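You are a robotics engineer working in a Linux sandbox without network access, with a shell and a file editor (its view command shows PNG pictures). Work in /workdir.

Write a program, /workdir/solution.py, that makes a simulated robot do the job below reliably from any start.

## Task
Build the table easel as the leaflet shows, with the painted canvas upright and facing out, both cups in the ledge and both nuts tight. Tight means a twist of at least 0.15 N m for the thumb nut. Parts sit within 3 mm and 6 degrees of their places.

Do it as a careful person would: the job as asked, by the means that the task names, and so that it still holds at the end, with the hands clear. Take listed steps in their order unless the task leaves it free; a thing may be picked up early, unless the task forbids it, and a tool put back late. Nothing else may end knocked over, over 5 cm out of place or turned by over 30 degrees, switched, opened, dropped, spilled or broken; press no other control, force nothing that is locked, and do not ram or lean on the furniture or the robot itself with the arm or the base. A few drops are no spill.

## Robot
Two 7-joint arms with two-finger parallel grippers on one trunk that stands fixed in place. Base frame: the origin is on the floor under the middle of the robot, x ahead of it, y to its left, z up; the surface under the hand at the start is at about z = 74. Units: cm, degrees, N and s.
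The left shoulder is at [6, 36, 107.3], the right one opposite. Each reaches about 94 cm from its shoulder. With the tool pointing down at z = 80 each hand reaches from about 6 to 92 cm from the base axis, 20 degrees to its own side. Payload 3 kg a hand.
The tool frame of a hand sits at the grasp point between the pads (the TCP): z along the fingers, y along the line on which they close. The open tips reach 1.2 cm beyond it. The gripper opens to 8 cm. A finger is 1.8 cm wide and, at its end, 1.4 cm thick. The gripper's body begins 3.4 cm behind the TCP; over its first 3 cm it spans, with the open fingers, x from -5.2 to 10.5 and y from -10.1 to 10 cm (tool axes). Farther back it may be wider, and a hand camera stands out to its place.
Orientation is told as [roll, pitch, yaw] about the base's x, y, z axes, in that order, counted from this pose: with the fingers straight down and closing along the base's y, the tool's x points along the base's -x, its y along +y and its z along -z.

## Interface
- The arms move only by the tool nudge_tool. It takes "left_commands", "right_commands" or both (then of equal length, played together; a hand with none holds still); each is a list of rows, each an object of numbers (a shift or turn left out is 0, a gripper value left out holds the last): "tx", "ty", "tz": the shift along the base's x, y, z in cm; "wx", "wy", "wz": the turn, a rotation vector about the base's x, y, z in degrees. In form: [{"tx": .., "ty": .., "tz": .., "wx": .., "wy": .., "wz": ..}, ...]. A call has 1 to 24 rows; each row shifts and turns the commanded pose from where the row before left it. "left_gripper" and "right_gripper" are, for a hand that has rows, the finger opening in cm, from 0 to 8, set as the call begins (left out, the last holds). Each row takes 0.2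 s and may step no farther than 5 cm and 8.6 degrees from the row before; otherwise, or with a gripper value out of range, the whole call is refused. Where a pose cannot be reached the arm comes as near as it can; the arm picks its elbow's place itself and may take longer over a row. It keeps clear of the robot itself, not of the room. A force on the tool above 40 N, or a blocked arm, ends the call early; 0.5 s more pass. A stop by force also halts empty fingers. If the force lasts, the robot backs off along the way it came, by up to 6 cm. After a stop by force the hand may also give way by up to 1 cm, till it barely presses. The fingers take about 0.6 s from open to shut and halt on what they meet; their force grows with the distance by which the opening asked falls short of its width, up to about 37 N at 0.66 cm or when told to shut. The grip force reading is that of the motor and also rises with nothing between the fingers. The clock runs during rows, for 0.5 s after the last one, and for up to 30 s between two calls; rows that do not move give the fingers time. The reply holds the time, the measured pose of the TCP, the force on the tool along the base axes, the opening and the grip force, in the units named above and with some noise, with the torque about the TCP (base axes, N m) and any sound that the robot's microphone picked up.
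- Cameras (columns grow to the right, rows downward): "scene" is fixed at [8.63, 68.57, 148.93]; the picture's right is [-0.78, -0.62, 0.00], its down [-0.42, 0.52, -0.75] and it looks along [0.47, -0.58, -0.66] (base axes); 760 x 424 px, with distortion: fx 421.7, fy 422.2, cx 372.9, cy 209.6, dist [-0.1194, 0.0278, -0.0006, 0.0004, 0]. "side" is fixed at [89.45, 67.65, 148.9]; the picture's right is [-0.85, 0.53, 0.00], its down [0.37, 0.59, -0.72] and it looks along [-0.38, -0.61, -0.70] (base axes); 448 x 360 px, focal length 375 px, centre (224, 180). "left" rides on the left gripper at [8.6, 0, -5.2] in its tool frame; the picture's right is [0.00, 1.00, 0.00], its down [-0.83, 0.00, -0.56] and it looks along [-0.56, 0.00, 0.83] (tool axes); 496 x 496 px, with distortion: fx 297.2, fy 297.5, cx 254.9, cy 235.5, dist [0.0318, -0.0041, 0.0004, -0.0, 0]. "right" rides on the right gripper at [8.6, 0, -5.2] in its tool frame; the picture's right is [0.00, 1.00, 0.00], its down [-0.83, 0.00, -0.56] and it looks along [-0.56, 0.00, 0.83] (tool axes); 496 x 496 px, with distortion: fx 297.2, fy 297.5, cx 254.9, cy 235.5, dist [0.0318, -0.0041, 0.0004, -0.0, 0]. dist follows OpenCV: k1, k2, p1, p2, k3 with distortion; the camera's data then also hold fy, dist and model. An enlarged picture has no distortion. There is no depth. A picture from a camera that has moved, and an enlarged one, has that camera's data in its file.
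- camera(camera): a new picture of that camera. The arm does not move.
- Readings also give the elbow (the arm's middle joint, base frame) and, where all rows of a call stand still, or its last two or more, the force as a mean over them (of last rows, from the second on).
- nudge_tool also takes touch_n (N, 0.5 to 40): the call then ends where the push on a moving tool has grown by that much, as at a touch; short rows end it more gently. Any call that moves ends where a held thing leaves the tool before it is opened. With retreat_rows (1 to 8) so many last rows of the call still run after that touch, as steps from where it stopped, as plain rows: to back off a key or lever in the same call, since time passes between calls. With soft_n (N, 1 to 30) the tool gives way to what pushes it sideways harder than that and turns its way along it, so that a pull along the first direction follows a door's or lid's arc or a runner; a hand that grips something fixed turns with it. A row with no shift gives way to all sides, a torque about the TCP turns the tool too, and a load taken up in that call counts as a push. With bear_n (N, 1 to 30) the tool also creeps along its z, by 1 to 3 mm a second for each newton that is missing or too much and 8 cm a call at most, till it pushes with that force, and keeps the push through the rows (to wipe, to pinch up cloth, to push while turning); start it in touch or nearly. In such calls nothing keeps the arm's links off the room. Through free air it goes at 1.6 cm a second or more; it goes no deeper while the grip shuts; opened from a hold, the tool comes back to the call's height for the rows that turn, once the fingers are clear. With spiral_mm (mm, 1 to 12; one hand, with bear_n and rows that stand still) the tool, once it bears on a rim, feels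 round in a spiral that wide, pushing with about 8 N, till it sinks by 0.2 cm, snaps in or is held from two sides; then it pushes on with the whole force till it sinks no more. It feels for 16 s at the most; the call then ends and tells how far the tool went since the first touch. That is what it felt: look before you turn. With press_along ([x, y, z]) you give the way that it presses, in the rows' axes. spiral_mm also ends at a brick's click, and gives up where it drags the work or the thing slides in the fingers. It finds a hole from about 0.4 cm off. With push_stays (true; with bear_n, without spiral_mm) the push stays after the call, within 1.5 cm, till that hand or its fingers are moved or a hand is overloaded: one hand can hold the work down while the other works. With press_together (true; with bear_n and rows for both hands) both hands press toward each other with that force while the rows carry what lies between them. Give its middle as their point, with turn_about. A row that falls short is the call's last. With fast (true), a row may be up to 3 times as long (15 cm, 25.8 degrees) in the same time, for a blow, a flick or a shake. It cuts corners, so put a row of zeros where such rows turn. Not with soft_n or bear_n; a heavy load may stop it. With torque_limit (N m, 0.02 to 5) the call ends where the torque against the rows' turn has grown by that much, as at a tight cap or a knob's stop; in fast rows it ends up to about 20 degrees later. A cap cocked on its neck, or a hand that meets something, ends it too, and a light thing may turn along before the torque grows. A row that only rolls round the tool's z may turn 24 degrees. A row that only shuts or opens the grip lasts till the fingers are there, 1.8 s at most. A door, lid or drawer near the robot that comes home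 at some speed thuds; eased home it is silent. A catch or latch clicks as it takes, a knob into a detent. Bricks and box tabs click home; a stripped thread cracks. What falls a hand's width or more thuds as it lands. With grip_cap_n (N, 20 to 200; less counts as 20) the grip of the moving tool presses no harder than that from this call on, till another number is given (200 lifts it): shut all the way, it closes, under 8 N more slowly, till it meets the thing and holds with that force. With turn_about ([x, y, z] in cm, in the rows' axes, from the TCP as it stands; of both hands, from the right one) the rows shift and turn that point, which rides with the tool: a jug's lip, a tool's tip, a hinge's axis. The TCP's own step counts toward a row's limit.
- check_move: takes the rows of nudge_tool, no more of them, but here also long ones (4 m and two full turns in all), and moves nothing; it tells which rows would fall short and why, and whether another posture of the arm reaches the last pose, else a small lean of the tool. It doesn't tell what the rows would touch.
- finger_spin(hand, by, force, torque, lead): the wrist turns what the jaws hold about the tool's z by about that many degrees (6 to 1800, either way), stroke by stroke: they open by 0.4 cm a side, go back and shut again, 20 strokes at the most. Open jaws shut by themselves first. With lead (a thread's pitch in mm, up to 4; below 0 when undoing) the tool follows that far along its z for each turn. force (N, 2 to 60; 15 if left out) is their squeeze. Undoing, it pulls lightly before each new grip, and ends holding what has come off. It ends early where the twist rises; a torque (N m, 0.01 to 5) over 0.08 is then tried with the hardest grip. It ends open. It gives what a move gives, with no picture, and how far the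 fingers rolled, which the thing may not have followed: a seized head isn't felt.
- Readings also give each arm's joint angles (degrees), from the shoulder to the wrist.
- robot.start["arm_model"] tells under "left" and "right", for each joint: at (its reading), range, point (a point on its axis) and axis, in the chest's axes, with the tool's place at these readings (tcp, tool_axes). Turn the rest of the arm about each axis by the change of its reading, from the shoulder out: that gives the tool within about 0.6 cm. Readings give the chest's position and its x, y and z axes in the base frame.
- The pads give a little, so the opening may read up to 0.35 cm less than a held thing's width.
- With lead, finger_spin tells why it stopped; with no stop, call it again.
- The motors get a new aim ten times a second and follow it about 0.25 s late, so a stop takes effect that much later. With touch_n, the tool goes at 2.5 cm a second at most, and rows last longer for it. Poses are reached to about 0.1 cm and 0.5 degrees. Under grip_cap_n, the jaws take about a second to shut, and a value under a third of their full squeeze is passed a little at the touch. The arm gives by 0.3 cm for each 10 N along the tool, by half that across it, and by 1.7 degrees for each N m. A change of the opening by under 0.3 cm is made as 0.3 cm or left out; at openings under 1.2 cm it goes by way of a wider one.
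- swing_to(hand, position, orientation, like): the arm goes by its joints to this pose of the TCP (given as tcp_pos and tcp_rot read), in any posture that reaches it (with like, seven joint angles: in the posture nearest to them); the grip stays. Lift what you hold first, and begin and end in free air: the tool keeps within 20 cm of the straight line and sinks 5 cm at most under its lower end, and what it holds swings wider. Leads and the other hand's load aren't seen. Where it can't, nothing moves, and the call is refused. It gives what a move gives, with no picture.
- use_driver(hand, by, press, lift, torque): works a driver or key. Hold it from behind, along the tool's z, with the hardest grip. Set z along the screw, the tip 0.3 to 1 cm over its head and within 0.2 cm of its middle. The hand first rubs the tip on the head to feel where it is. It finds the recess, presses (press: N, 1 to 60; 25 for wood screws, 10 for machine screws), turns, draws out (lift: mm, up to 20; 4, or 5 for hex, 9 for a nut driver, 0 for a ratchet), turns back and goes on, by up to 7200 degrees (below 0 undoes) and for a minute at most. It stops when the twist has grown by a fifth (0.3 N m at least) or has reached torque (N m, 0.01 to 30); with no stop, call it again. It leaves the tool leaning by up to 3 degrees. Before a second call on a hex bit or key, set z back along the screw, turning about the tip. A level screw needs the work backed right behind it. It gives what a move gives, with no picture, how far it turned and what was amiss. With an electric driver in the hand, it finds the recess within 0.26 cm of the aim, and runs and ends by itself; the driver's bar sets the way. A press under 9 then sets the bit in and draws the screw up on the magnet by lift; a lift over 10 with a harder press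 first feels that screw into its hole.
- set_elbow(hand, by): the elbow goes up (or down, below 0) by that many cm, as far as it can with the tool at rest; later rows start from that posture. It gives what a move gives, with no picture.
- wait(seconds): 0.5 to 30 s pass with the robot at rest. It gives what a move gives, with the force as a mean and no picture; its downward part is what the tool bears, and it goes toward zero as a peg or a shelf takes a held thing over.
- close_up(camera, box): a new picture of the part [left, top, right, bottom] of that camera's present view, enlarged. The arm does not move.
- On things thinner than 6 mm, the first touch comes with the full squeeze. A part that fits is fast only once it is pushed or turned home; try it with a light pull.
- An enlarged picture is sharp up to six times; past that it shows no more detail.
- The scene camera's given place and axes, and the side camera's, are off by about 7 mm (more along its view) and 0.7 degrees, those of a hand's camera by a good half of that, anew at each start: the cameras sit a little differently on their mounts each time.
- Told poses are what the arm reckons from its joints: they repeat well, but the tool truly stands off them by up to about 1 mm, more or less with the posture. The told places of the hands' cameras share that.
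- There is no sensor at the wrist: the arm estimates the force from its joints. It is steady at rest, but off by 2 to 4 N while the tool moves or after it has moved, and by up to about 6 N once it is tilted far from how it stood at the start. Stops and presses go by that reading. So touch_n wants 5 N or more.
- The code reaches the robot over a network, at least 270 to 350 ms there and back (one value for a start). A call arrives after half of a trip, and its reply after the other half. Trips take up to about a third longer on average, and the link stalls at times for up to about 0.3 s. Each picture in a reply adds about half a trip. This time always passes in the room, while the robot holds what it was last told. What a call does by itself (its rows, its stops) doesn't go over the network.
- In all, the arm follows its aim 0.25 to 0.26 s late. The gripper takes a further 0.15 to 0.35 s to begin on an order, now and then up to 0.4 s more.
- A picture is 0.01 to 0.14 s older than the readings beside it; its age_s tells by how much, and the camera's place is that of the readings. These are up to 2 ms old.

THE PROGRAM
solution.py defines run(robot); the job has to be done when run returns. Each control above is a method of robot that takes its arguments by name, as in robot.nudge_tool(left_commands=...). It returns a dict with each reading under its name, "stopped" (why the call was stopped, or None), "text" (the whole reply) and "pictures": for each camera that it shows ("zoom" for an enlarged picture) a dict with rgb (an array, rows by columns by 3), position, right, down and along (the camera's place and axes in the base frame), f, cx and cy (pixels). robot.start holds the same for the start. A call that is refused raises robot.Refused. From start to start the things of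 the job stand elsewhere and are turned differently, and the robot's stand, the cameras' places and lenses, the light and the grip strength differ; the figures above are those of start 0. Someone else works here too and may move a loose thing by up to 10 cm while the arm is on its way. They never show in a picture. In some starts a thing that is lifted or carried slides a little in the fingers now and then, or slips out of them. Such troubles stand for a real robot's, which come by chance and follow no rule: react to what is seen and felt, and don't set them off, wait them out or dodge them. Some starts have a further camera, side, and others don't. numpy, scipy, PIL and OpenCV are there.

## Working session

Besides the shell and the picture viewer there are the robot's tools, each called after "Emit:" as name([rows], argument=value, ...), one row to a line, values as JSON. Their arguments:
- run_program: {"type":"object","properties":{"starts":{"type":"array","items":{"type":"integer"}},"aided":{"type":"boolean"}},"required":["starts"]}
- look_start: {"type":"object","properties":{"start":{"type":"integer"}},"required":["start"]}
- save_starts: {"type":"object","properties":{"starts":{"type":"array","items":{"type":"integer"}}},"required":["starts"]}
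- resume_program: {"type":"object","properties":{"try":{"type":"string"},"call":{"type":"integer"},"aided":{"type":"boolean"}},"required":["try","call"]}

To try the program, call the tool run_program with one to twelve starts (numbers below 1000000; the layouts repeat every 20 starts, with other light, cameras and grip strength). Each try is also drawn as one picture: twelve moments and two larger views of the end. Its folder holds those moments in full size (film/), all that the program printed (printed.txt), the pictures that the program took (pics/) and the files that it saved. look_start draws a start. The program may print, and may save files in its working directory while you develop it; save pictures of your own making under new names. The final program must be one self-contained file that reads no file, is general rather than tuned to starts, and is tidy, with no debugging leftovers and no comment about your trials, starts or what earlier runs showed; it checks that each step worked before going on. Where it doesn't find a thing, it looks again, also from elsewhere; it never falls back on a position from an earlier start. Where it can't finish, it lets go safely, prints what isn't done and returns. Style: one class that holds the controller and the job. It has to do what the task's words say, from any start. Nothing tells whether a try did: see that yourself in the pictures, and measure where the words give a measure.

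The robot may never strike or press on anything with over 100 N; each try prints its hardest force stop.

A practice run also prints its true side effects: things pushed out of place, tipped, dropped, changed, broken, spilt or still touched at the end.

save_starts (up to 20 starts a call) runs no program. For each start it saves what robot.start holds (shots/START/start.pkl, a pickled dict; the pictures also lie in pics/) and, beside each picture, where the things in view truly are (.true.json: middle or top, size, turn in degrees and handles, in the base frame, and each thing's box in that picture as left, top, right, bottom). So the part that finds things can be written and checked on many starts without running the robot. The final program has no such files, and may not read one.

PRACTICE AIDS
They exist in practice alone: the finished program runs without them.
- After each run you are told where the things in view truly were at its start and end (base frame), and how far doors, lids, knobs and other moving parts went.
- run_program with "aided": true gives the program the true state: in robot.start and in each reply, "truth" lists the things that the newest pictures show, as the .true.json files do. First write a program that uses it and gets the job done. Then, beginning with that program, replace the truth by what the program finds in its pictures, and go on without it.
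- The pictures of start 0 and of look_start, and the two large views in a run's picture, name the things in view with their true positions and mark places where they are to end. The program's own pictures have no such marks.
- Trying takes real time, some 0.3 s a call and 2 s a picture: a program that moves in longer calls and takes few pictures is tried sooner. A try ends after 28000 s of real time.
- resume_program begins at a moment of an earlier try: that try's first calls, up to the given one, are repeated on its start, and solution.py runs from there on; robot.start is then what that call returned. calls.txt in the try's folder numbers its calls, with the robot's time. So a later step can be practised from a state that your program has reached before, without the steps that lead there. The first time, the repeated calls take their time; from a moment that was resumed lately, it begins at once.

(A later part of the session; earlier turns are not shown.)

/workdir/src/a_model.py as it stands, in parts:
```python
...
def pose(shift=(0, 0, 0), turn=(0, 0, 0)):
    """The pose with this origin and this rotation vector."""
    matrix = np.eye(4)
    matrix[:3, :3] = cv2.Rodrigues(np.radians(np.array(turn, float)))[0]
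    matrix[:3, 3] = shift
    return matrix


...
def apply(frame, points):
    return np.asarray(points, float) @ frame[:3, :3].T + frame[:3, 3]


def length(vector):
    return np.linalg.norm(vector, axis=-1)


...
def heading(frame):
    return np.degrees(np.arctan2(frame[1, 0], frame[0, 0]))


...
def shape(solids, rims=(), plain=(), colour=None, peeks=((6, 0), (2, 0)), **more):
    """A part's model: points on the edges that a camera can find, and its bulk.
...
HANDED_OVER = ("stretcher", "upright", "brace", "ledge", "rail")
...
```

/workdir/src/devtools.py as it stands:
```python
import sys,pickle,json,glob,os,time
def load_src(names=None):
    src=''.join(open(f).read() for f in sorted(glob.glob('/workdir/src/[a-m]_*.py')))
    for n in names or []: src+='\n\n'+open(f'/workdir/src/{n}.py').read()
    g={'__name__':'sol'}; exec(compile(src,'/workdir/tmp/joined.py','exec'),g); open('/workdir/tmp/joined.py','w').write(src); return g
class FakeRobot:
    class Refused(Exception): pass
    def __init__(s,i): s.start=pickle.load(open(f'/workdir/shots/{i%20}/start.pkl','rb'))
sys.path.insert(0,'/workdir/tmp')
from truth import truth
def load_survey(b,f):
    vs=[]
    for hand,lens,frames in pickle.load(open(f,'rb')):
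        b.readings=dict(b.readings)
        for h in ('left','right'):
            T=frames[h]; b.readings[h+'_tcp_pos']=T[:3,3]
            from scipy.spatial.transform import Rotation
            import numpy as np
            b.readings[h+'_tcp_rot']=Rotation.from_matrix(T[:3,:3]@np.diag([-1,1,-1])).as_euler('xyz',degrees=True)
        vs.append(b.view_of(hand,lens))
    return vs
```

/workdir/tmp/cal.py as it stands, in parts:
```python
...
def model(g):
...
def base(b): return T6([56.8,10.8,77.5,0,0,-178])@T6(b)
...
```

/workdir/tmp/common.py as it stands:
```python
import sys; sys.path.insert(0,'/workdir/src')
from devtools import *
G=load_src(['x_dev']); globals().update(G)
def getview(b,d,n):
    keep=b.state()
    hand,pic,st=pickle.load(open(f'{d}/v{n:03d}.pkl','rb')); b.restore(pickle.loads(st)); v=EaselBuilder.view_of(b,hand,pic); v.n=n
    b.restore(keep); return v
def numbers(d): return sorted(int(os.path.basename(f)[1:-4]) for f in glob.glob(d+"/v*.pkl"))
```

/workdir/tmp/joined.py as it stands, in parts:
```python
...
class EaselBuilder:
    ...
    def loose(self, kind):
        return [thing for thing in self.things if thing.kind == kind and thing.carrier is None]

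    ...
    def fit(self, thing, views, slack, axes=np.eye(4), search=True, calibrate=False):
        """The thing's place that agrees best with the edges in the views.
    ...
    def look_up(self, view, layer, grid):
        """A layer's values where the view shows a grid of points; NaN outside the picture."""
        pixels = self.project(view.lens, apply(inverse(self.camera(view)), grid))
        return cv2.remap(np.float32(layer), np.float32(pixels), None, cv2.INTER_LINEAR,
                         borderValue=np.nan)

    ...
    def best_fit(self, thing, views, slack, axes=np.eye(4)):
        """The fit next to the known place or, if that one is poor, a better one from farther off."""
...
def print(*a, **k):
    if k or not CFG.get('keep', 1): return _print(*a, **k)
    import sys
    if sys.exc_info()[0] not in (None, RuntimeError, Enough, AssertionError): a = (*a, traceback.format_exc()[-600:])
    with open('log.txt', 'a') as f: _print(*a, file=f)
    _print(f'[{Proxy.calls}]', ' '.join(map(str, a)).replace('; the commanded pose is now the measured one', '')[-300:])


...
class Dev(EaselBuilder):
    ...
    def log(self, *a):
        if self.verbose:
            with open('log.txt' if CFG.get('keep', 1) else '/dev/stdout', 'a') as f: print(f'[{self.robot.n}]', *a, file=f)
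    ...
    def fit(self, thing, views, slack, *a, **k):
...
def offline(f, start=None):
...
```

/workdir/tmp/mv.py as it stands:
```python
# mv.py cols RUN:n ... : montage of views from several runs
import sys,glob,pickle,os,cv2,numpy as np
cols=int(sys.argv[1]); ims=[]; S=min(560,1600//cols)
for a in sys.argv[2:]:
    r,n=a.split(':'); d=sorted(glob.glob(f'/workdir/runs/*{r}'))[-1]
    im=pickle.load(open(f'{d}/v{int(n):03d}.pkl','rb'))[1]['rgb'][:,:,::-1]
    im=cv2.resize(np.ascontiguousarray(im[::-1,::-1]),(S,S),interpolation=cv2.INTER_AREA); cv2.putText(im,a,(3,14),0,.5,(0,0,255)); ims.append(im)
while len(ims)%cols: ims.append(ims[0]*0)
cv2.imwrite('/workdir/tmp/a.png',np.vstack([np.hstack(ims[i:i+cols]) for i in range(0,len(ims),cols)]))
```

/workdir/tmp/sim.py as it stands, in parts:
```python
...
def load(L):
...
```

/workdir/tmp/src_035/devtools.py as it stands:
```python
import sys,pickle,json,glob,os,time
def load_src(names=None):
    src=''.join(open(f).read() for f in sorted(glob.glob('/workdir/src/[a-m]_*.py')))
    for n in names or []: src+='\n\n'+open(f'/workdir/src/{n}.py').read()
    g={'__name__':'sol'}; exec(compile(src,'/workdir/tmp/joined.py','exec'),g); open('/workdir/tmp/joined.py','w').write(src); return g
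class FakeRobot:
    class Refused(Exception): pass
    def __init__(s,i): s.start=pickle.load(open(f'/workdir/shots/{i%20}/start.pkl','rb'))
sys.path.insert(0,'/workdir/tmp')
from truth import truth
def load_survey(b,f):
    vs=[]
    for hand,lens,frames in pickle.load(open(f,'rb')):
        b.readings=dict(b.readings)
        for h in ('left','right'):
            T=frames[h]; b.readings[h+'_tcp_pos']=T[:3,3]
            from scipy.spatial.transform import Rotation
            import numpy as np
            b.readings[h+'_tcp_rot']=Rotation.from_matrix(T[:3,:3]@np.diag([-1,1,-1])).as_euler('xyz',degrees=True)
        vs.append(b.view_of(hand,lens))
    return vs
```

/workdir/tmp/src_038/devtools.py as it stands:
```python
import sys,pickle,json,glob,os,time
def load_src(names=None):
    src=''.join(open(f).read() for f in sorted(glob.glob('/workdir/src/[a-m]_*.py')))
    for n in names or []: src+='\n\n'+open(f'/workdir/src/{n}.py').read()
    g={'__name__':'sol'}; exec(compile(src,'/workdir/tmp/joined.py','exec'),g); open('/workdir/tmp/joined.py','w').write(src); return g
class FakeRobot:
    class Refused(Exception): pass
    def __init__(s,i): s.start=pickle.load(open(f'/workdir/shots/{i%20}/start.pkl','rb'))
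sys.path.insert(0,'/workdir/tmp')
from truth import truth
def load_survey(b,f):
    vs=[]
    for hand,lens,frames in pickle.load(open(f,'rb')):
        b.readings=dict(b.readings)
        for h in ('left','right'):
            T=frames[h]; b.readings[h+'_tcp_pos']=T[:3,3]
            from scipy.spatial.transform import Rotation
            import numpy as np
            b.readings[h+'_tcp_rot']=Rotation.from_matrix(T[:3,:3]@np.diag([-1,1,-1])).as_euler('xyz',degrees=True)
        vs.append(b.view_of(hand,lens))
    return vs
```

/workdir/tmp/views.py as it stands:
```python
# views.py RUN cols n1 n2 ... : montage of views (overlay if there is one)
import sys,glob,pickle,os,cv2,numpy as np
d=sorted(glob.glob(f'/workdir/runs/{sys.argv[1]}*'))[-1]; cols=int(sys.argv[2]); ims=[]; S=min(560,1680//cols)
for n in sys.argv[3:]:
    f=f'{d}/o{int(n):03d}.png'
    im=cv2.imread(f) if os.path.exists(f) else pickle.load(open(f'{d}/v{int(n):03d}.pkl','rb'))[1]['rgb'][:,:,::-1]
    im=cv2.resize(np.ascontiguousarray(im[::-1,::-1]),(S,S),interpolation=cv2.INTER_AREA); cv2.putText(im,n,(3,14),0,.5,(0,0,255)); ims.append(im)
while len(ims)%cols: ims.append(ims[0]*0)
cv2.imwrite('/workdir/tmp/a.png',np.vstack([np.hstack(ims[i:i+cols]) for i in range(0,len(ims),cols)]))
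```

```bash
cd /workdir; export OMP_NUM_THREADS=1; python3 - <<'E'
import sys; sys.path.insert(0,'tmp')
from common import *
for s in (191,194):
    d=f'runs/039_start{s}'
    print(s, numbers(d)[:40])
    b=offline(d+'/state_-1.pkl')
    for n in numbers(d)[:32]:
        hand,pic,st=pickle.load(open(f'{d}/v{n:03d}.pkl','rb')); st=pickle.loads(st)
        r=[t for t in st['things'] if t['kind'] in('rail','canvas')]
        print(n,hand,[(t['kind'],t['place'][:3,3].round(1),t['place'][2,:3].round(1),round(heading(t['place']))) for t in r])
E
cat tmp/flip.py; python3 tmp/views.py 039_start191 3 29 32 35 38 41 20
```

```text
[0] 191 [6, 9, 12, 17, 20, 23, 29, 32, 35, 38, 41, 50, 53, 56, 62, 65, 68, 73, 76, 79, 82, 85, 92, 95, 98, 103, 106, 109, 114, 117, 120, 123, 126, 132, 135, 138, 141, 144, 150, 153]
6 left []
9 left []
12 left []
17 right []
20 right []
23 right []
29 left [('canvas', array([58.7,  0.4, 76.1]), array([0., 0., 1.]), -90), ('rail', array([41.5, 47.3, 77.4]), array([ 0., -1.,  0.]), 90)]
32 left [('canvas', array([58.7,  0.4, 76.1]), array([0., 0., 1.]), -90), ('rail', array([41.5, 47.3, 77.4]), array([ 0., -1.,  0.]), 90)]
35 left [('canvas', array([58.7,  0.4, 76.1]), array([0., 0., 1.]), -90), ('rail', array([41.5, 47.3, 77.4]), array([ 0., -1.,  0.]), 90)]
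38 left [('canvas', array([58.7,  0.4, 76.1]), array([0., 0., 1.]), -90), ('rail', array([41.5, 47.3, 77.4]), array([ 0., -1.,  0.]), 90)]
41 left [('canvas', array([58.7,  0.4, 76.1]), array([0., 0., 1.]), -90), ('rail', array([41.5, 47.3, 77.4]), array([ 0., -1.,  0.]), 90)]
50 left [('canvas', array([58.7,  0.4, 76.1]), array([0., 0., 1.]), -90), ('rail', array([41.5, 47.3, 77.4]), array([ 0., -1.,  0.]), 90)]
53 left [('canvas', array([58.7,  0.4, 76.1]), array([0., 0., 1.]), -90), ('rail', array([41.5, 47.3, 77.4]), array([ 0., -1.,  0.]), 90)]
56 left [('canvas', array([58.7,  0.4, 76.1]), array([0., 0., 1.]), -90), ('rail', array([41.5, 47.3, 77.4]), array([ 0., -1.,  0.]), 90)]
62 right [('canvas', array([58.7,  0.4, 76.1]), array([0., 0., 1.]), -90), ('rail', array([41.5, 47.3, 77.4]), array([ 0., -1.,  0.]), 90)]
65 right [('canvas', array([58.7,  0.4, 76.1]), array([0., 0., 1.]), -90), ('rail', array([41.5, 47.3, 77.4]), array([ 0., -1.,  0.]), 90)]
68 right [('canvas', array([58.7,  0.4, 76.1]), array([0., 0., 1.]), -90), ('rail', array([41.5, 47.3, 77.4]), array([ 0., -1.,  0.]), 90)]
73 left [('canvas', array([58.7,  0.4, 76.1]), array([0., 0., 1.]), -90), ('rail', array([36.6, 47.8, 77.4]), array([-0., -1.,  0.]), 90)]
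76 left [('canvas', array([58.7,  0.4, 76.1]), array([0., 0., 1.]), -90), ('rail', array([36.6, 47.8, 77.4]), array([-0., -1.,  0.]), 90)]
79 left [('canvas', array([58.7,  0.4, 76.1]), array([0., 0., 1.]), -90), ('rail', array([36.6, 47.8, 77.4]), array([-0., -1.,  0.]), 90)]
82 left [('canvas', array([58.7,  0.4, 76.1]), array([0., 0., 1.]), -90), ('rail', array([36.6, 47.8, 77.4]), array([-0., -1.,  0.]), 90)]
85 left [('canvas', array([58.7,  0.4, 76.1]), array([0., 0., 1.]), -90), ('rail', array([36.6, 47.8, 77.4]), array([-0., -1.,  0.]), 90)]
92 left [('canvas', array([58.7,  0.4, 76.1]), array([0., 0., 1.]), -90), ('rail', array([36.6, 47.8, 77.4]), array([-0., -1.,  0.]), 90)]
95 left [('canvas', array([58.7,  0.4, 76.1]), array([0., 0., 1.]), -90), ('rail', array([36.6, 47.8, 77.4]), array([-0., -1.,  0.]), 90)]
98 left [('canvas', array([58.7,  0.4, 76.1]), array([0., 0., 1.]), -90), ('rail', array([36.6, 47.8, 77.4]), array([-0., -1.,  0.]), 90)]
103 right [('canvas', array([58.7,  0.4, 76.1]), array([0., 0., 1.]), -90), ('rail', array([36.6, 47.8, 77.4]), array([-0., -1.,  0.]), 90)]
106 right [('canvas', array([58.7,  0.4, 76.1]), array([0., 0., 1.]), -90), ('rail', array([36.6, 47.8, 77.4]), array([-0., -1.,  0.]), 90)]
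109 right [('canvas', array([58.7,  0.4, 76.1]), array([0., 0., 1.]), -90), ('rail', array([36.6, 47.8, 77.4]), array([-0., -1.,  0.]), 90)]
114 left [('canvas', array([58.7,  0.4, 76.1]), array([0., 0., 1.]), -90), ('rail', array([50.4,  0.9, 76.2]), array([0., 0., 1.]), -90)]
117 left [('canvas', array([58.7,  0.4, 76.1]), array([0., 0., 1.]), -90), ('rail', array([50.4,  0.9, 76.2]), array([0., 0., 1.]), -90)]
120 left [('canvas', array([58.7,  0.4, 76.1]), array([0., 0., 1.]), -90), ('rail', array([50.4,  0.9, 76.2]), array([0., 0., 1.]), -90)]
123 left [('canvas', array([58.7,  0.4, 76.1]), array([0., 0., 1.]), -90), ('rail', array([50.4,  0.9, 76.2]), array([0., 0., 1.]), -90)]
194 [5, 8, 11, 16, 19, 22, 27, 30, 33, 36, 39, 46, 49, 52, 58, 61, 64, 69, 72, 75, 78, 81, 87, 90, 93, 96, 99, 103, 106, 109, 112, 117, 119, 124, 127, 139, 141, 146, 149, 160]
5 left []
8 left []
11 left []
16 right []
19 right []
22 right []
27 left [('canvas', array([ 54.5, -10.1,  74.8]), array([-0., -0.,  1.]), -92), ('rail', array([37.3, 38.6, 77.3]), array([ 0.,  1., -0.]), 88)]
30 left [('canvas', array([ 54.5, -10.1,  74.8]), array([-0., -0.,  1.]), -92), ('rail', array([37.3, 38.6, 77.3]), array([ 0.,  1., -0.]), 88)]
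33 left [('canvas', array([ 54.5, -10.1,  74.8]), array([-0., -0.,  1.]), -92), ('rail', array([37.3, 38.6, 77.3]), array([ 0.,  1., -0.]), 88)]
36 left [('canvas', array([ 54.5, -10.1,  74.8]), array([-0., -0.,  1.]), -92), ('rail', array([37.3, 38.6, 77.3]), array([ 0.,  1., -0.]), 88)]
39 left [('canvas', array([ 54.5, -10.1,  74.8]), array([-0., -0.,  1.]), -92), ('rail', array([37.3, 38.6, 77.3]), array([ 0.,  1., -0.]), 88)]
46 left [('canvas', array([ 54.5, -10.1,  74.8]), array([-0., -0.,  1.]), -92), ('rail', array([37.3, 38.6, 77.3]), array([ 0.,  1., -0.]), 88)]
49 left [('canvas', array([ 54.5, -10.1,  74.8]), array([-0., -0.,  1.]), -92), ('rail', array([37.3, 38.6, 77.3]), array([ 0.,  1., -0.]), 88)]
52 left [('canvas', array([ 54.5, -10.1,  74.8]), array([-0., -0.,  1.]), -92), ('rail', array([37.3, 38.6, 77.3]), array([ 0.,  1., -0.]), 88)]
58 right [('canvas', array([ 54.5, -10.1,  74.8]), array([-0., -0.,  1.]), -92), ('rail', array([37.3, 38.6, 77.3]), array([ 0.,  1., -0.]), 88)]
61 right [('canvas', array([ 54.5, -10.1,  74.8]), array([-0., -0.,  1.]), -92), ('rail', array([37.3, 38.6, 77.3]), array([ 0.,  1., -0.]), 88)]
64 right [('canvas', array([ 54.5, -10.1,  74.8]), array([-0., -0.,  1.]), -92), ('rail', array([37.3, 38.6, 77.3]), array([ 0.,  1., -0.]), 88)]
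69 left [('canvas', array([ 54.5, -10.1,  74.8]), array([-0., -0.,  1.]), -92), ('rail', array([46.2, -9.3, 74.9]), array([-0., -0.,  1.]), -92)]
72 left [('canvas', array([ 54.5, -10.1,  74.8]), array([-0., -0.,  1.]), -92), ('rail', array([46.2, -9.3, 74.9]), array([-0., -0.,  1.]), -92)]
75 left [('canvas', array([ 54.5, -10.1,  74.8]), array([-0., -0.,  1.]), -92), ('rail', array([46.2, -9.3, 74.9]), array([-0., -0.,  1.]), -92)]
78 left [('canvas', array([ 54.5, -10.1,  74.8]), array([-0., -0.,  1.]), -92), ('rail', array([46.2, -9.3, 74.9]), array([-0., -0.,  1.]), -92)]
81 left [('canvas', array([ 54.5, -10.1,  74.8]), array([-0., -0.,  1.]), -92), ('rail', array([46.2, -9.3, 74.9]), array([-0., -0.,  1.]), -92)]
87 right [('canvas', array([ 54.5, -10.1,  74.8]), array([-0., -0.,  1.]), -92), ('rail', array([46.2, -9.3, 74.9]), array([-0., -0.,  1.]), -92)]
90 right [('canvas', array([ 54.5, -10.1,  74.8]), array([-0., -0.,  1.]), -92), ('rail', array([46.2, -9.3, 74.9]), array([-0., -0.,  1.]), -92)]
93 right [('canvas', array([ 54.5, -10.1,  74.8]), array([-0., -0.,  1.]), -92), ('rail', array([46.2, -9.3, 74.9]), array([-0., -0.,  1.]), -92)]
96 right [('canvas', array([ 54.5, -10.1,  74.8]), array([-0., -0.,  1.]), -92), ('rail', array([46.2, -9.3, 74.9]), array([-0., -0.,  1.]), -92)]
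99 right [('canvas', array([ 54.5, -10.1,  74.8]), array([-0., -0.,  1.]), -92), ('rail', array([46.2, -9.3, 74.9]), array([-0., -0.,  1.]), -92)]
103 right [('canvas', array([ 54.6, -10.3,  74.9]), array([ 0., -0.,  1.]), -92), ('rail', array([46.3, -9.6, 74.9]), array([-0., -0.,  1.]), -92)]
106 right [('canvas', array([ 54.6, -10.3,  74.9]), array([ 0., -0.,  1.]), -92), ('rail', array([46.3, -9.6, 74.9]), array([-0., -0.,  1.]), -92)]
109 right [('canvas', array([ 54.6, -10.3,  74.9]), array([ 0., -0.,  1.]), -92), ('rail', array([46.3, -9.6, 74.9]), array([-0., -0.,  1.]), -92)]
112 right [('canvas', array([ 54.6, -10.3,  74.9]), array([ 0., -0.,  1.]), -92), ('rail', array([46.3, -9.6, 74.9]), array([-0., -0.,  1.]), -92)]
117 left [('canvas', array([ 54.6, -10.3,  74.9]), array([ 0., -0.,  1.]), -92), ('rail', array([46.3, -9.6, 74.9]), array([-0., -0.,  1.]), -92)]
from common import *
def test(d,st,ns,kinds):
    b=offline(st); views=[getview(b,d,n) for n in ns]
    for kind in kinds:
        old=b.loose(kind)
        for t in old: b.forget(t)
        res=[]; og=b.fit_guess
        def fg(k,p,v):
            r=og(k,p,v); res.append(r); return r
        b.fit_guess=fg; b.spot_parts(kind,views); del b.fit_guess
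        new=b.loose(kind)
        ok=len(new)==len(old) and all(min(length(difference(n.place,o.place)[1])/10+length(difference(n.place,o.place)[0]) for o in old)<1 for n in new)
        res.sort(key=lambda r:-r.support**2*r.found)
        print(d[-12:],kind,'OK ' if ok else 'DIFF',new and new[0].place[2,:3],' | '.join('%s %.2f %.0f'%('+Z' if r.place[2,2]>.7 else '-Z' if r.place[2,2]<-.7 else 'Y',r.support,r.found) for r in res[:4]),flush=True)
if __name__=='__main__':
  for d in sorted(sum([glob.glob(f'/workdir/runs/{r}*') for r in sys.argv[1:]],[])):
    if os.path.exists(d+'/state_-1.pkl'): test(d,d+'/state_-1.pkl',numbers(d)[:6],('rail','ledge'))
```

```bash
cd /workdir; export OMP_NUM_THREADS=1; python3 tmp/views.py 039_start191 3 92 95 98 103 106 109; python3 - <<'E'
import sys; sys.path.insert(0,'tmp')
from common import *
d='runs/039_start191'
b=offline(d+'/state_t161.pkl')
print([(t.kind,t.place[:3,3].round(1),round(heading(t.place))) for t in b.things if t.kind in('canvas','base')])
print([n for n in numbers(d) if 630<n<710])
E
```

```text
[('canvas', array([58.4,  0. , 74.9]), 90), ('base', array([54.2, 23.1, 74.9]), -94)]
[632, 635, 638, 640, 645, 649, 650, 652, 653, 655, 661, 664, 669, 671, 676, 687, 690, 693, 698, 701, 704, 705, 708]
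```

View /workdir/tmp/a.png

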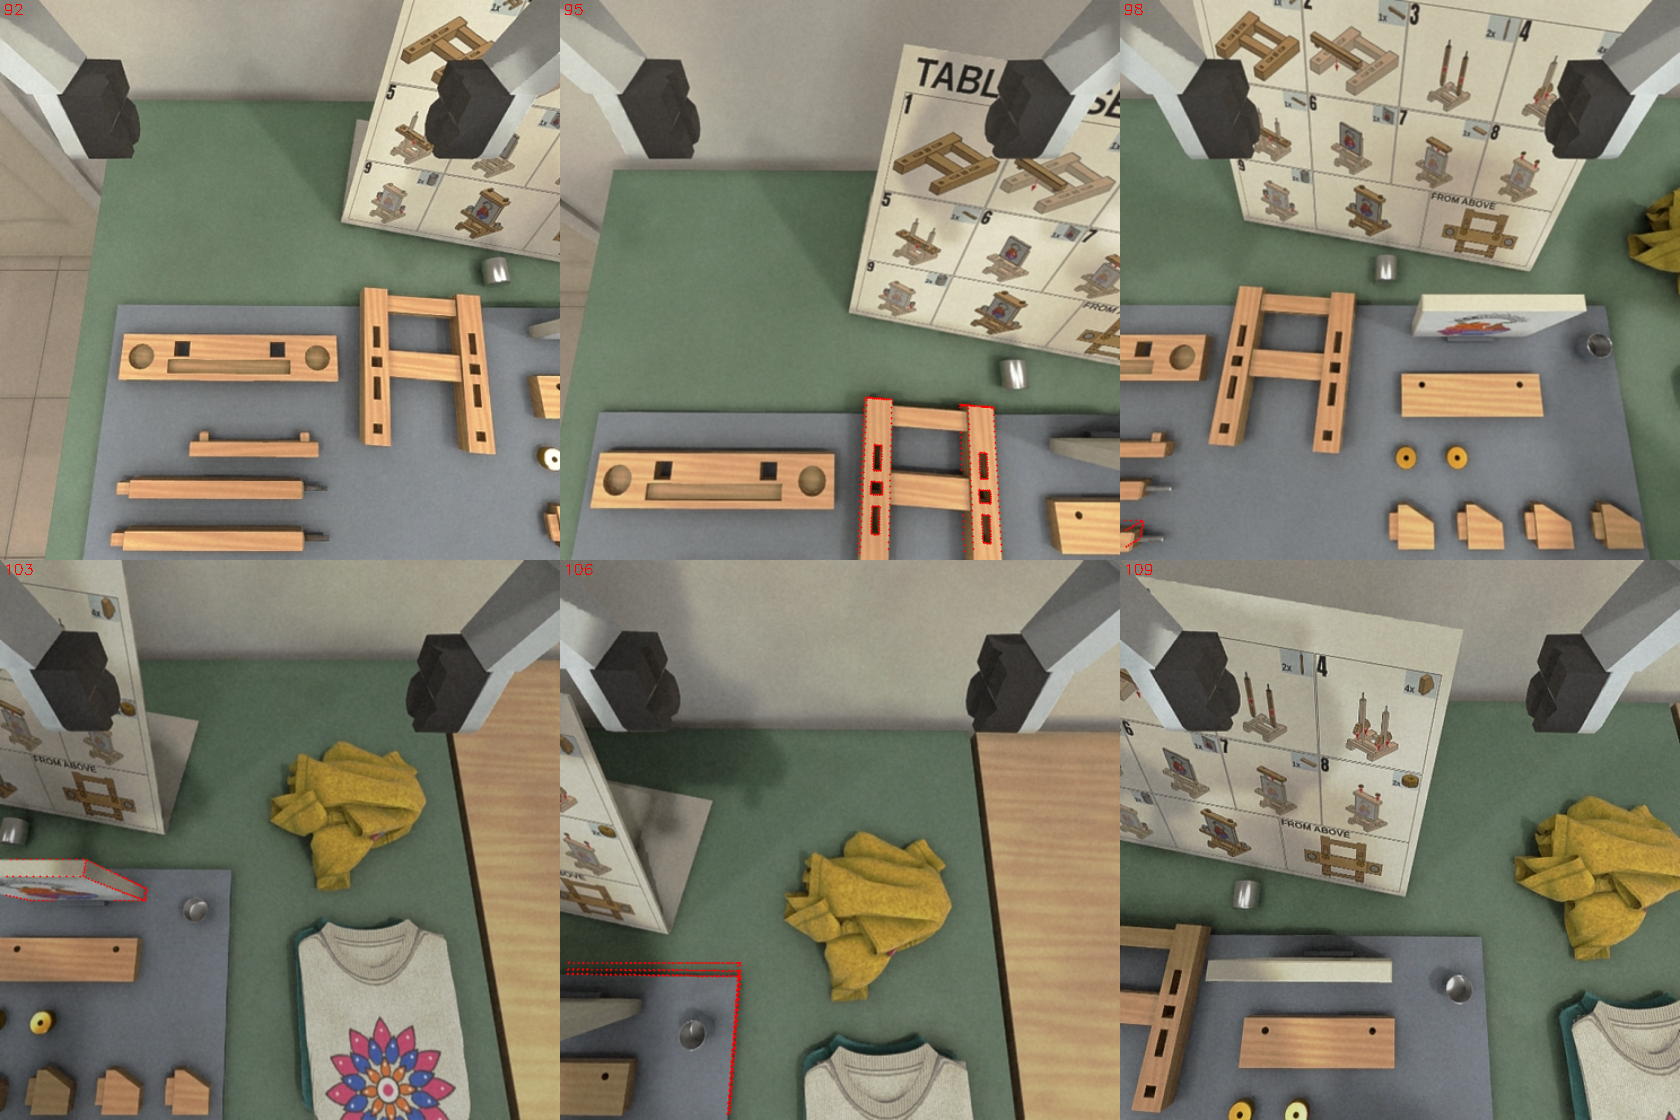

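```bash
cd /workdir; export OMP_NUM_THREADS=1; python3 - <<'E'
import sys; sys.path.insert(0,'tmp')
from common import *
print([n for n in numbers('runs/039_start194') if 660<n<730])
print([n for n in numbers('runs/039_start183') if 157<n<250])
print([n for n in numbers('runs/039_start190') if 100<n<200])
E
python3 tmp/views.py 039_start194 3 674 679 685 698 700 705; cp tmp/a.png tmp/b.png; python3 tmp/views.py 039_start183 3 168 179 203 205 220 222 228 232 245
```

```text
[0] [668, 671, 674, 679, 682, 685, 688, 691, 692, 695, 698, 700, 705, 709, 710, 711, 712, 714, 715, 716, 717, 719, 724, 727]
[0] [162, 165, 168, 173, 176, 179, 185, 187, 192, 195, 203, 205, 210, 212, 220, 222, 227, 230, 231, 233, 234, 236, 242, 245, 248]
[0] [101, 106, 109, 112, 117, 120, 123, 128, 134, 138, 142, 147, 150, 155, 160, 163, 166, 169, 174, 177, 180, 185, 188, 191, 196]Traceback (most recent call last):
  File "/workdir/tmp/views.py", line 6, in <module>
    im=cv2.imread(f) if os.path.exists(f) else pickle.load(open(f'{d}/v{int(n):03d}.pkl','rb'))[1]['rgb'][:,:,::-1]
                                                           ~~~~^^^^^^^^^^^^^^^^^^^^^^^^^^^^^^^
FileNotFoundError: [Errno 2] No such file or directory: '/workdir/runs/039_start183/v228.pkl'
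```

```bash
cd /workdir; export OMP_NUM_THREADS=1; python3 tmp/mv.py 4 194:674 194:679 194:685 194:698 183:168 183:179 183:203 183:205 183:220 183:222 183:227 183:245
```

```text
(no output)
```

View /workdir/tmp/a.png

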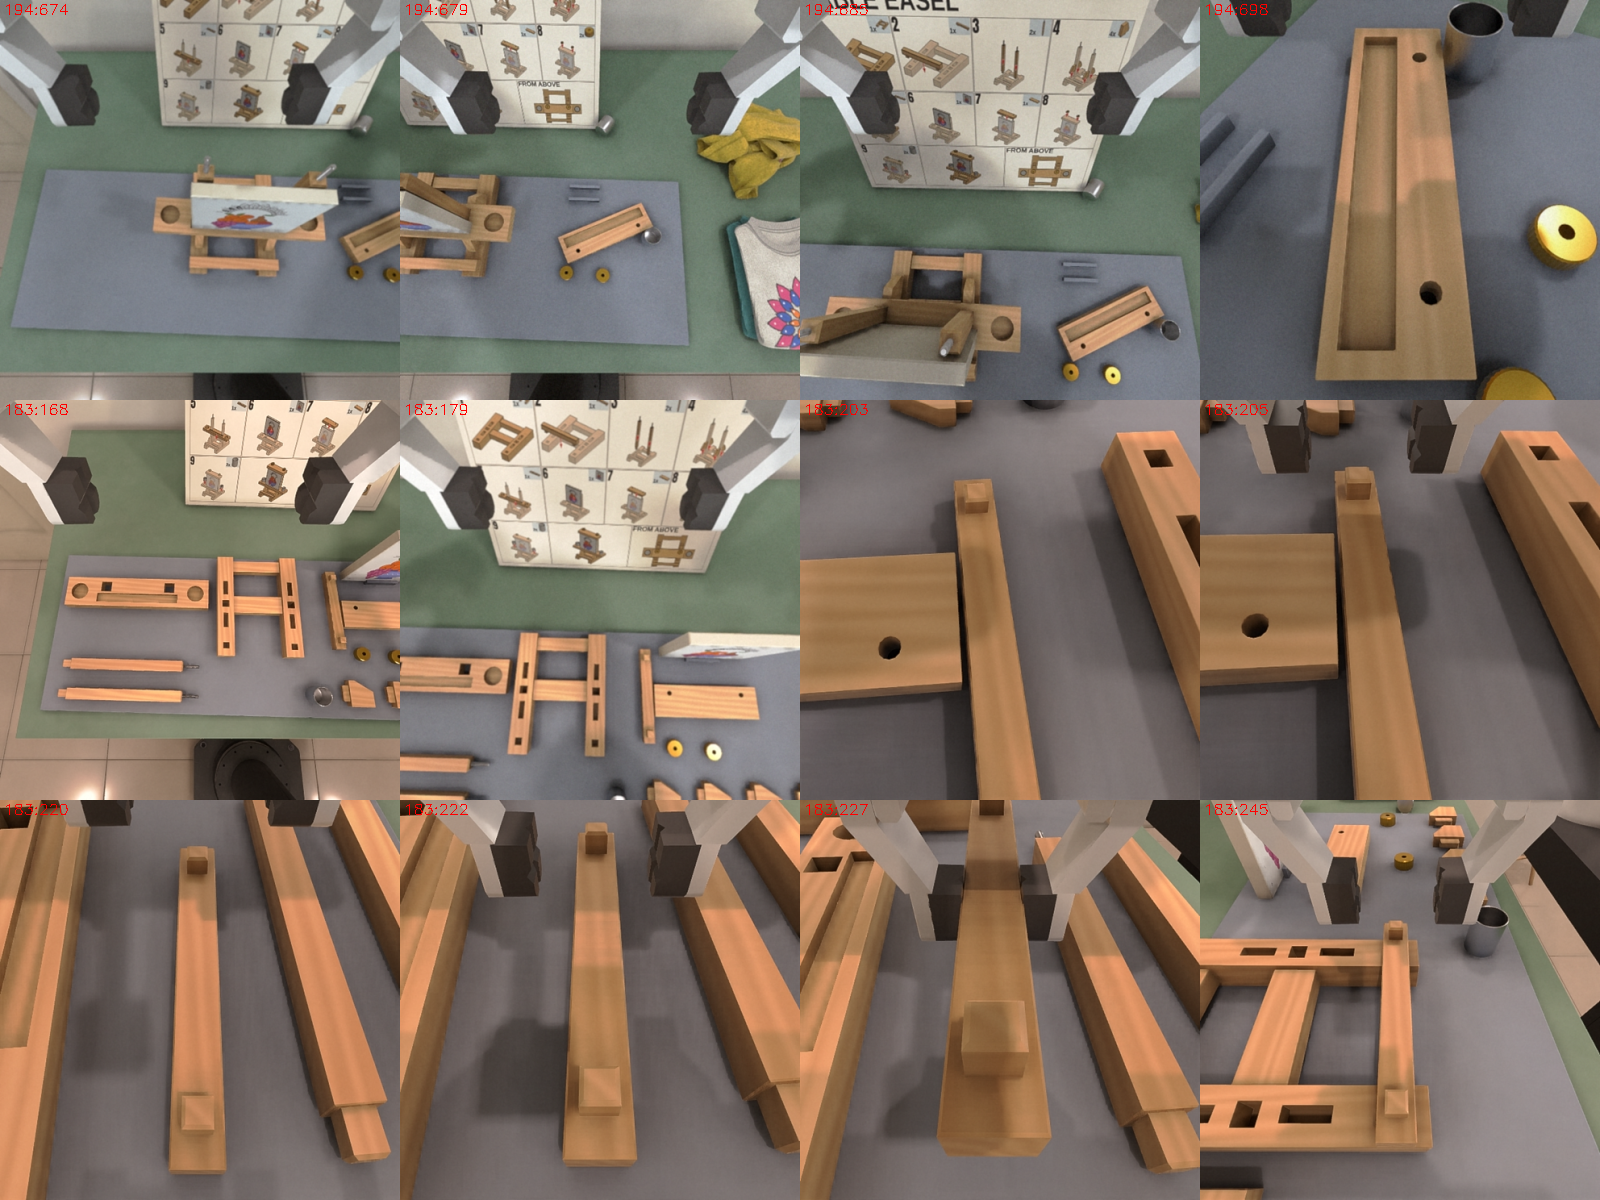

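```bash
cd /workdir; export OMP_NUM_THREADS=1; nproc; cat > tmp/twin.py <<'E'
from common import *
import re
from multiprocessing import Pool
def twins(model):
    c=model.solids[0].corners; mid=(c.min(0)+c.max(0))/2; out=[]
    for r in Rotation.create_group('O').as_matrix():
        if np.abs(np.abs(r)@np.ptp(c,axis=0)-np.ptp(c,axis=0)).max()<0.35:
            t=pose(mid-r@mid); t[:3,:3]=r
            if not any(np.allclose(o@pose(turn=k*Z),t,atol=0.01) for o in out for k in model.turns): out.append(t)
    return out
def job(a):
    d,n,kind,at=a
    b=offline(f'{d}/v{n:03d}.pkl'); v=getview(b,d,n)
    ths=b.loose(kind)
    if not ths: return None
    th=min(ths,key=lambda t:length(apply(t.place,t.shape.middle)-at))
    if length(apply(th.place,th.shape.middle)-at)>14: return None
    p0=th.place
    r=b.best_fit(th,[v],[.5,.5,.15,1,1,4]); th.place=r.place; base=th.place
    res=[]
    for t in twins(th.shape):
        th.place=base@t
        f=b.fit(th,[v],[.2,.2,.3,1,1,1])
        res.append((f.support**2*f.found,f.support,f.found,f.place[2,:3]))
    best=max(res[1:],key=lambda r:r[0])
    return f'{d[-12:]} {n} {kind} first {r.support:.2f} {r.found:.0f} | id {res[0][1]:.2f} {res[0][2]:.0f} alt {best[1]:.2f} {best[2]:.0f} {best[3].round(1)} ratio {best[0]/max(res[0][0],r.support**2*r.found,1e-3):.2f}'
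if __name__=='__main__':
    jobs=[]
    for d in sorted(sum([glob.glob(f'/workdir/runs/{r}*') for r in sys.argv[1:]],[])):
        ns=numbers(d)
        for l in open(d+'/log.txt'):
            m=re.match(r'\[(\d+)\] take (\w+) (\w+) at \[(.*?)\]',l)
            if m and m[2] in HANDED_OVER:
                at=np.array(m[4].split(),float); nn=[n for n in ns if n>int(m[1])]
                if at[2]<95 and nn and nn[0]<int(m[1])+8: jobs.append((d,nn[0],m[2],at))
    with Pool(4) as p:
        for r in p.imap(job,jobs):
            if r: print(r,flush=True)
E
time python3 tmp/twin.py 039 > tmp/f1.txt; wc -l tmp/f1.txt; awk '{print $NF, $0}' tmp/f1.txt | sort -rn | head -40 | cut -d' ' -f2-
```

```text
1
483 tmp/f1.txt
039_start194 163 stretcher first 0.16 22 | id 0.25 28 alt 0.51 35 [ 0. -0.  1.] ratio 5.34
039_start188 726 rail first 0.67 57 | id 0.52 31 alt 0.93 56 [ 0. -0.  1.] ratio 1.92
039_start184 220 upright first 0.84 29 | id 0.63 42 alt 0.88 43 [-0.1 -1.   0. ] ratio 1.64
039_start183 354 upright first 0.78 30 | id 0.82 21 alt 0.89 35 [-0.1 -1.   0.2] ratio 1.49
039_start193 312 upright first 0.76 25 | id 0.60 27 alt 0.86 29 [-0.1 -1.   0. ] ratio 1.46
039_start193 614 brace first 0.85 70 | id 0.26 25 alt 0.86 71 [ 1. -0.  0.] ratio 1.05
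039_start195 756 rail first 0.99 76 | id 0.49 52 alt 1.00 77 [0. 0. 1.] ratio 1.04
039_start189 279 upright first 0.86 56 | id 0.58 33 alt 0.87 56 [ 0. -1. -0.] ratio 1.04
039_start183 129 stretcher first 0.68 79 | id 0.29 33 alt 0.69 80 [-0. -1. -0.] ratio 1.04
039_start192 451 brace first 0.89 85 | id 0.40 28 alt 0.90 86 [ 1.  0. -0.] ratio 1.03
039_start185 169 upright first 0.89 66 | id 0.78 44 alt 0.90 66 [-0. -1. -0.] ratio 1.03
039_start193 564 brace first 0.88 84 | id 0.39 29 alt 0.89 85 [ 1.  0. -0.] ratio 1.02
039_start193 200 stretcher first 0.76 79 | id 0.32 35 alt 0.76 80 [-0. -1.  0.] ratio 1.02
039_start188 707 rail first 0.65 48 | id 0.68 35 alt 0.75 38 [0.  0.3 1. ] ratio 1.02
039_start183 401 brace first 0.92 87 | id 0.42 29 alt 0.92 88 [ 1.  0. -0.] ratio 1.02
039_start195 116 stretcher first 0.72 84 | id 0.30 35 alt 0.73 84 [-0. -1. -0.] ratio 1.01
039_start189 502 brace first 0.83 78 | id 0.41 29 alt 0.83 79 [ 1.  0. -0.] ratio 1.01
039_start195 712 rail first 0.96 66 | id 0.45 45 alt 0.96 66 [ 0. -0.  1.] ratio 1.00
039_start195 620 ledge first 1.00 228 | id 0.61 64 alt 1.00 228 [0. 0. 1.] ratio 1.00
039_start195 597 ledge first 1.00 169 | id 0.51 40 alt 1.00 169 [ 0. -0.  1.] ratio 1.00
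039_start195 553 ledge first 1.00 169 | id 0.57 44 alt 1.00 169 [-0. -0.  1.] ratio 1.00
039_start195 525 brace first 0.86 45 | id 0.35 34 alt 0.86 45 [ 0. -0.  1.] ratio 1.00
039_start195 396 brace first 0.91 87 | id 0.32 24 alt 0.91 87 [ 1.  0. -0.] ratio 1.00
039_start195 345 brace first 0.93 89 | id 0.39 28 alt 0.93 89 [ 1.  0. -0.] ratio 1.00
039_start195 293 brace first 0.95 90 | id 0.38 27 alt 0.95 90 [ 1.  0. -0.] ratio 1.00
039_start195 192 upright first 0.74 78 | id 0.40 44 alt 0.74 78 [-0. -1.  0.] ratio 1.00
039_start195 162 upright first 0.96 48 | id 0.61 35 alt 0.96 48 [-0. -1. -0.] ratio 1.00
039_start194 887 rail first 0.82 63 | id 0.44 48 alt 0.82 63 [ 0. -0.  1.] ratio 1.00
039_start194 833 rail first 0.92 56 | id 0.42 36 alt 0.92 56 [ 0. -0.  1.] ratio 1.00
039_start194 698 rail first 0.92 64 | id 0.41 41 alt 0.92 64 [-0. -0.  1.] ratio 1.00
039_start194 577 ledge first 1.00 233 | id 0.61 65 alt 1.00 233 [0. 0. 1.] ratio 1.00
039_start194 555 ledge first 1.00 139 | id 0.60 40 alt 1.00 139 [ 0. -0.  1.] ratio 1.00
039_start194 512 ledge first 0.99 165 | id 0.56 44 alt 0.99 165 [0. 0. 1.] ratio 1.00
039_start194 463 brace first 0.89 85 | id 0.44 31 alt 0.89 85 [ 1.  0. -0.] ratio 1.00
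039_start194 414 brace first 0.96 91 | id 0.35 25 alt 0.96 91 [ 1.  0. -0.] ratio 1.00
039_start194 310 brace first 0.93 89 | id 0.35 24 alt 0.93 89 [ 1.  0. -0.] ratio 1.00
039_start194 275 upright first 0.92 68 | id 0.60 44 alt 0.92 68 [-0. -1. -0.] ratio 1.00
039_start194 241 upright first 0.90 66 | id 0.61 44 alt 0.90 66 [-0. -1. -0.] ratio 1.00
039_start194 190 stretcher first 0.68 77 | id 0.31 36 alt 0.68 77 [ 0. -1. -0.] ratio 1.00
039_start194 1146 rail first 0.90 55 | id 0.38 35 alt 0.90 55 [ 0. -0.  1.] ratio 1.00
real	0m51.987s
user	1m40.582s
sys	0m1.279s
```

```bash
cd /workdir; export OMP_NUM_THREADS=1; sed -i "s/mid=(c.min(0)+c.max(0))\/2; out=\[\]/mid=(c.min(0)+c.max(0))\/2; out=[np.eye(4)]/" tmp/twin.py; time python3 tmp/twin.py 039 037 > tmp/f1.txt; wc -l tmp/f1.txt; awk '{print $NF, $0}' tmp/f1.txt | sort -rn | head -40 | cut -d' ' -f2-; grep -E "183 (203|220)|194 698" tmp/f1.txt
```

```text
976 tmp/f1.txt
039_start194 163 stretcher first 0.16 22 | id 0.20 28 alt 0.51 35 [ 0. -0.  1.] ratio 8.09
037_start169 115 stretcher first 0.54 36 | id 0.64 42 alt 0.74 99 [-0. -1. -0.] ratio 3.20
039_start183 220 stretcher first 0.69 45 | id 0.70 46 alt 0.68 102 [-0. -0. -1.] ratio 2.08
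039_start188 726 rail first 0.67 57 | id 0.67 57 alt 0.93 56 [ 0. -0.  1.] ratio 1.92
039_start183 203 stretcher first 0.72 45 | id 0.79 50 alt 0.67 78 [-0.  0. -1.] ratio 1.13
039_start188 707 rail first 0.65 48 | id 0.62 40 alt 0.75 38 [0.  0.3 1. ] ratio 1.02
039_start183 864 rail first 1.00 24 | id 1.00 24 alt 1.00 24 [0. 1. 0.] ratio 1.00
039_start185 360 brace first 0.89 58 | id 0.89 58 alt 0.83 63 [0. 1. 0.] ratio 0.95
037_start169 811 brace first 0.79 48 | id 0.81 49 alt 0.81 40 [ 0. -1.  0.] ratio 0.83
039_start194 833 rail first 0.92 56 | id 0.92 56 alt 0.71 61 [ 0. -0. -1.] ratio 0.66
039_start194 887 rail first 0.82 63 | id 0.82 63 alt 0.63 68 [-0. -0. -1.] ratio 0.65
039_start195 525 brace first 0.86 45 | id 0.86 45 alt 0.75 38 [-0. -1.  0.] ratio 0.63
037_start169 651 brace first 0.91 48 | id 0.91 48 alt 0.80 39 [ 0. -1.  0.] ratio 0.62
039_start194 1017 rail first 0.99 83 | id 0.99 83 alt 0.76 86 [-0. -0. -1.] ratio 0.60
039_start182 911 rail first 0.91 70 | id 0.91 70 alt 0.69 74 [-0.  0. -1.] ratio 0.60
039_start193 832 rail first 0.92 71 | id 0.92 71 alt 0.69 75 [ 0.  0. -1.] ratio 0.59
039_start195 756 rail first 0.99 76 | id 1.00 77 alt 0.74 80 [-0.  0. -1.] ratio 0.58
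039_start194 698 rail first 0.92 64 | id 0.92 64 alt 0.68 68 [ 0. -0. -1.] ratio 0.58
039_start191 708 rail first 1.00 80 | id 1.00 80 alt 0.75 83 [ 0.  0. -1.] ratio 0.58
039_start185 556 brace first 0.89 56 | id 0.89 56 alt 0.80 40 [-0.   0.1  1. ] ratio 0.57
039_start184 738 rail first 1.00 60 | id 1.00 60 alt 0.74 63 [ 0.  0. -1.] ratio 0.57
037_start168 955 rail first 1.00 88 | id 1.00 88 alt 0.75 90 [-0.  0. -1.] ratio 0.57
037_start163 543 rail first 0.87 52 | id 0.87 52 alt 0.64 55 [ 0. -0. -1.] ratio 0.57
039_start189 673 rail first 0.96 74 | id 0.96 74 alt 0.71 76 [ 0.  0. -1.] ratio 0.56
039_start184 787 rail first 1.00 78 | id 1.00 78 alt 0.74 80 [-0.  0. -1.] ratio 0.56
039_start195 712 rail first 0.96 66 | id 0.96 66 alt 0.69 69 [-0. -0. -1.] ratio 0.55
039_start191 669 rail first 0.97 67 | id 0.97 67 alt 0.70 70 [ 0.  0. -1.] ratio 0.55
039_start189 713 rail first 1.00 77 | id 1.00 77 alt 0.73 79 [ 0. -0. -1.] ratio 0.55
039_start184 648 rail first 0.86 66 | id 0.86 66 alt 0.63 68 [-0. -0. -1.] ratio 0.55
037_start170 738 rail first 0.87 60 | id 0.87 60 alt 0.63 63 [-0.  0. -1.] ratio 0.55
037_start160 554 rail first 0.99 76 | id 1.00 77 alt 0.73 79 [ 0.  0. -1.] ratio 0.55
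039_start192 641 rail first 0.97 75 | id 0.97 75 alt 0.71 76 [-0. -0. -1.] ratio 0.54
039_start184 689 rail first 1.00 69 | id 1.00 69 alt 0.72 72 [ 0.  0. -1.] ratio 0.54
037_start164 666 brace first 0.92 56 | id 0.92 56 alt 0.80 40 [-0.  0.  1.] ratio 0.54
037_start160 590 rail first 1.00 61 | id 1.00 61 alt 0.73 63 [ 0.  0. -1.] ratio 0.54
039_start185 718 rail first 0.93 56 | id 0.93 56 alt 0.67 57 [ 0. -0. -1.] ratio 0.53
039_start182 950 rail first 1.00 69 | id 1.00 69 alt 0.71 71 [-0.  0. -1.] ratio 0.53
039_start194 650 rail first 0.84 51 | id 0.74 45 alt 0.59 54 [-0. -0. -1.] ratio 0.52
039_start193 876 rail first 0.93 64 | id 0.93 64 alt 0.66 66 [-0. -0. -1.] ratio 0.52
037_start164 685 brace first 0.91 57 | id 0.91 57 alt 0.79 40 [0. 0. 1.] ratio 0.52
039_start183 203 stretcher first 0.72 45 | id 0.79 50 alt 0.67 78 [-0.  0. -1.] ratio 1.13
039_start183 220 stretcher first 0.69 45 | id 0.70 46 alt 0.68 102 [-0. -0. -1.] ratio 2.08
039_start194 698 rail first 0.92 64 | id 0.92 64 alt 0.68 68 [ 0. -0. -1.] ratio 0.58
real	1m39.166s
user	3m12.758s
sys	0m1.887s
```

```bash
cd /workdir; export OMP_NUM_THREADS=1; cat > tmp/t.py <<'E'
from common import *
d='runs/039_start194'
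ims=[]
for n in (698,700,833):
    b=offline(f'{d}/v{n:03d}.pkl'); v=getview(b,d,n); th=b.loose('rail')[0]
    th.place=b.best_fit(th,[v],[.5,.5,.15,1,1,4]).place
    P=th.place@pose((0,0,1.8),180*Y)
    xs=np.arange(-9,9,0.02); ys=np.arange(-3,3,0.02)
    g=np.dstack([*np.meshgrid(xs,ys),np.zeros((len(ys),len(xs)))])
    im=b.look_up(v,v.brightness,apply(P,g))
    dy=np.abs(np.gradient(np.nanmean(im[:,250:650],1))); dx=np.abs(np.gradient(np.nanmean(im[75:130],0)))
    from scipy.signal import find_peaks
    print(n,[(round(ys[i],2),round(dy[i],1)) for i in find_peaks(dy,height=0.8)[0]],[(round(xs[i],2),round(dx[i],1)) for i in find_peaks(dx,height=0.8)[0]])
    ims.append(np.nan_to_num(im))
cv2.imwrite('tmp/a.png',np.vstack(ims)*1.5)
E
python3 tmp/t.py
```

```text
698 [(np.float64(-2.78), np.float32(3.3)), (np.float64(-2.5), np.float32(14.3)), (np.float64(-1.92), np.float32(11.4)), (np.float64(-1.8), np.float32(2.4)), (np.float64(-0.4), np.float32(1.6)), (np.float64(-0.24), np.float32(3.2)), (np.float64(-0.12), np.float32(1.8)), (np.float64(-0.02), np.float32(13.4)), (np.float64(1.14), np.float32(1.0)), (np.float64(2.5), np.float32(11.1))] [(np.float64(-8.9), np.float32(1.3)), (np.float64(-8.72), np.float32(0.9)), (np.float64(-8.5), np.float32(20.3)), (np.float64(-7.72), np.float32(18.6)), (np.float64(-7.6), np.float32(2.9)), (np.float64(-7.46), np.float32(1.1)), (np.float64(-7.34), np.float32(1.2)), (np.float64(-3.2), np.float32(1.0)), (np.float64(-3.12), np.float32(1.0)), (np.float64(-2.98), np.float32(1.4)), (np.float64(6.66), np.float32(1.8)), (np.float64(6.74), np.float32(1.9)), (np.float64(7.0), np.float32(3.9)), (np.float64(7.42), np.float32(1.2)), (np.float64(7.62), np.float32(3.6)), (np.float64(7.7), np.float32(6.9)), (np.float64(8.5), np.float32(3.3))]
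700 [(np.float64(-2.62), np.float32(1.1)), (np.float64(-2.5), np.float32(10.3)), (np.float64(-1.92), np.float32(9.3)), (np.float64(-1.76), np.float32(1.9)), (np.float64(-1.4), np.float32(1.2)), (np.float64(-0.52), np.float32(1.5)), (np.float64(-0.46), np.float32(1.4)), (np.float64(-0.24), np.float32(2.9)), (np.float64(-0.12), np.float32(1.6)), (np.float64(-0.02), np.float32(12.3)), (np.float64(0.18), np.float32(0.9)), (np.float64(1.06), np.float32(1.1)), (np.float64(1.12), np.float32(1.1)), (np.float64(2.5), np.float32(10.3)), (np.float64(2.84), np.float32(0.9))] [(np.float64(-8.8), np.float32(0.9)), (np.float64(-8.6), np.float32(1.9)), (np.float64(-8.54), np.float32(16.0)), (np.float64(-7.72), np.float32(18.8)), (np.float64(-7.62), np.float32(3.3)), (np.float64(-7.48), np.float32(0.8)), (np.float64(-7.42), np.float32(1.5)), (np.float64(-7.32), np.float32(0.9)), (np.float64(-7.24), np.float32(1.0)), (np.float64(-1.76), np.float32(2.2)), (np.float64(6.3), np.float32(1.5)), (np.float64(6.54), np.float32(4.2)), (np.float64(7.54), np.float32(1.9)), (np.float64(7.72), np.float32(7.7)), (np.float64(8.46), np.float32(1.9))]
833 [(np.float64(-2.5), np.float32(12.2)), (np.float64(-1.92), np.float32(12.2)), (np.float64(-1.76), np.float32(4.3)), (np.float64(-1.32), np.float32(0.9)), (np.float64(-0.54), np.float32(2.0)), (np.float64(-0.02), np.float32(9.1)), (np.float64(1.16), np.float32(0.9)), (np.float64(2.5), np.float32(10.2)), (np.float64(2.66), np.float32(0.9)), (np.float64(2.82), np.float32(0.9))] [(np.float64(-7.26), np.float32(1.0)), (np.float64(-5.72), np.float32(1.2)), (np.float64(-5.62), np.float32(1.0)), (np.float64(6.8), np.float32(1.0)), (np.float64(6.92), np.float32(1.1)), (np.float64(7.06), np.float32(3.6)), (np.float64(7.44), np.float32(1.6)), (np.float64(7.5), np.float32(1.7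)), (np.float64(7.72), np.float32(7.3)), (np.float64(8.48), np.float32(3.7))]/workdir/tmp/t.py:11: RuntimeWarning: Mean of empty slice
  dy=np.abs(np.gradient(np.nanmean(im[:,250:650],1))); dx=np.abs(np.gradient(np.nanmean(im[75:130],0)))
[ WARN:0@2.376] global loadsave.cpp:1063 imwrite_ Unsupported depth image for selected encoder is fallbacked to CV_8U.
```

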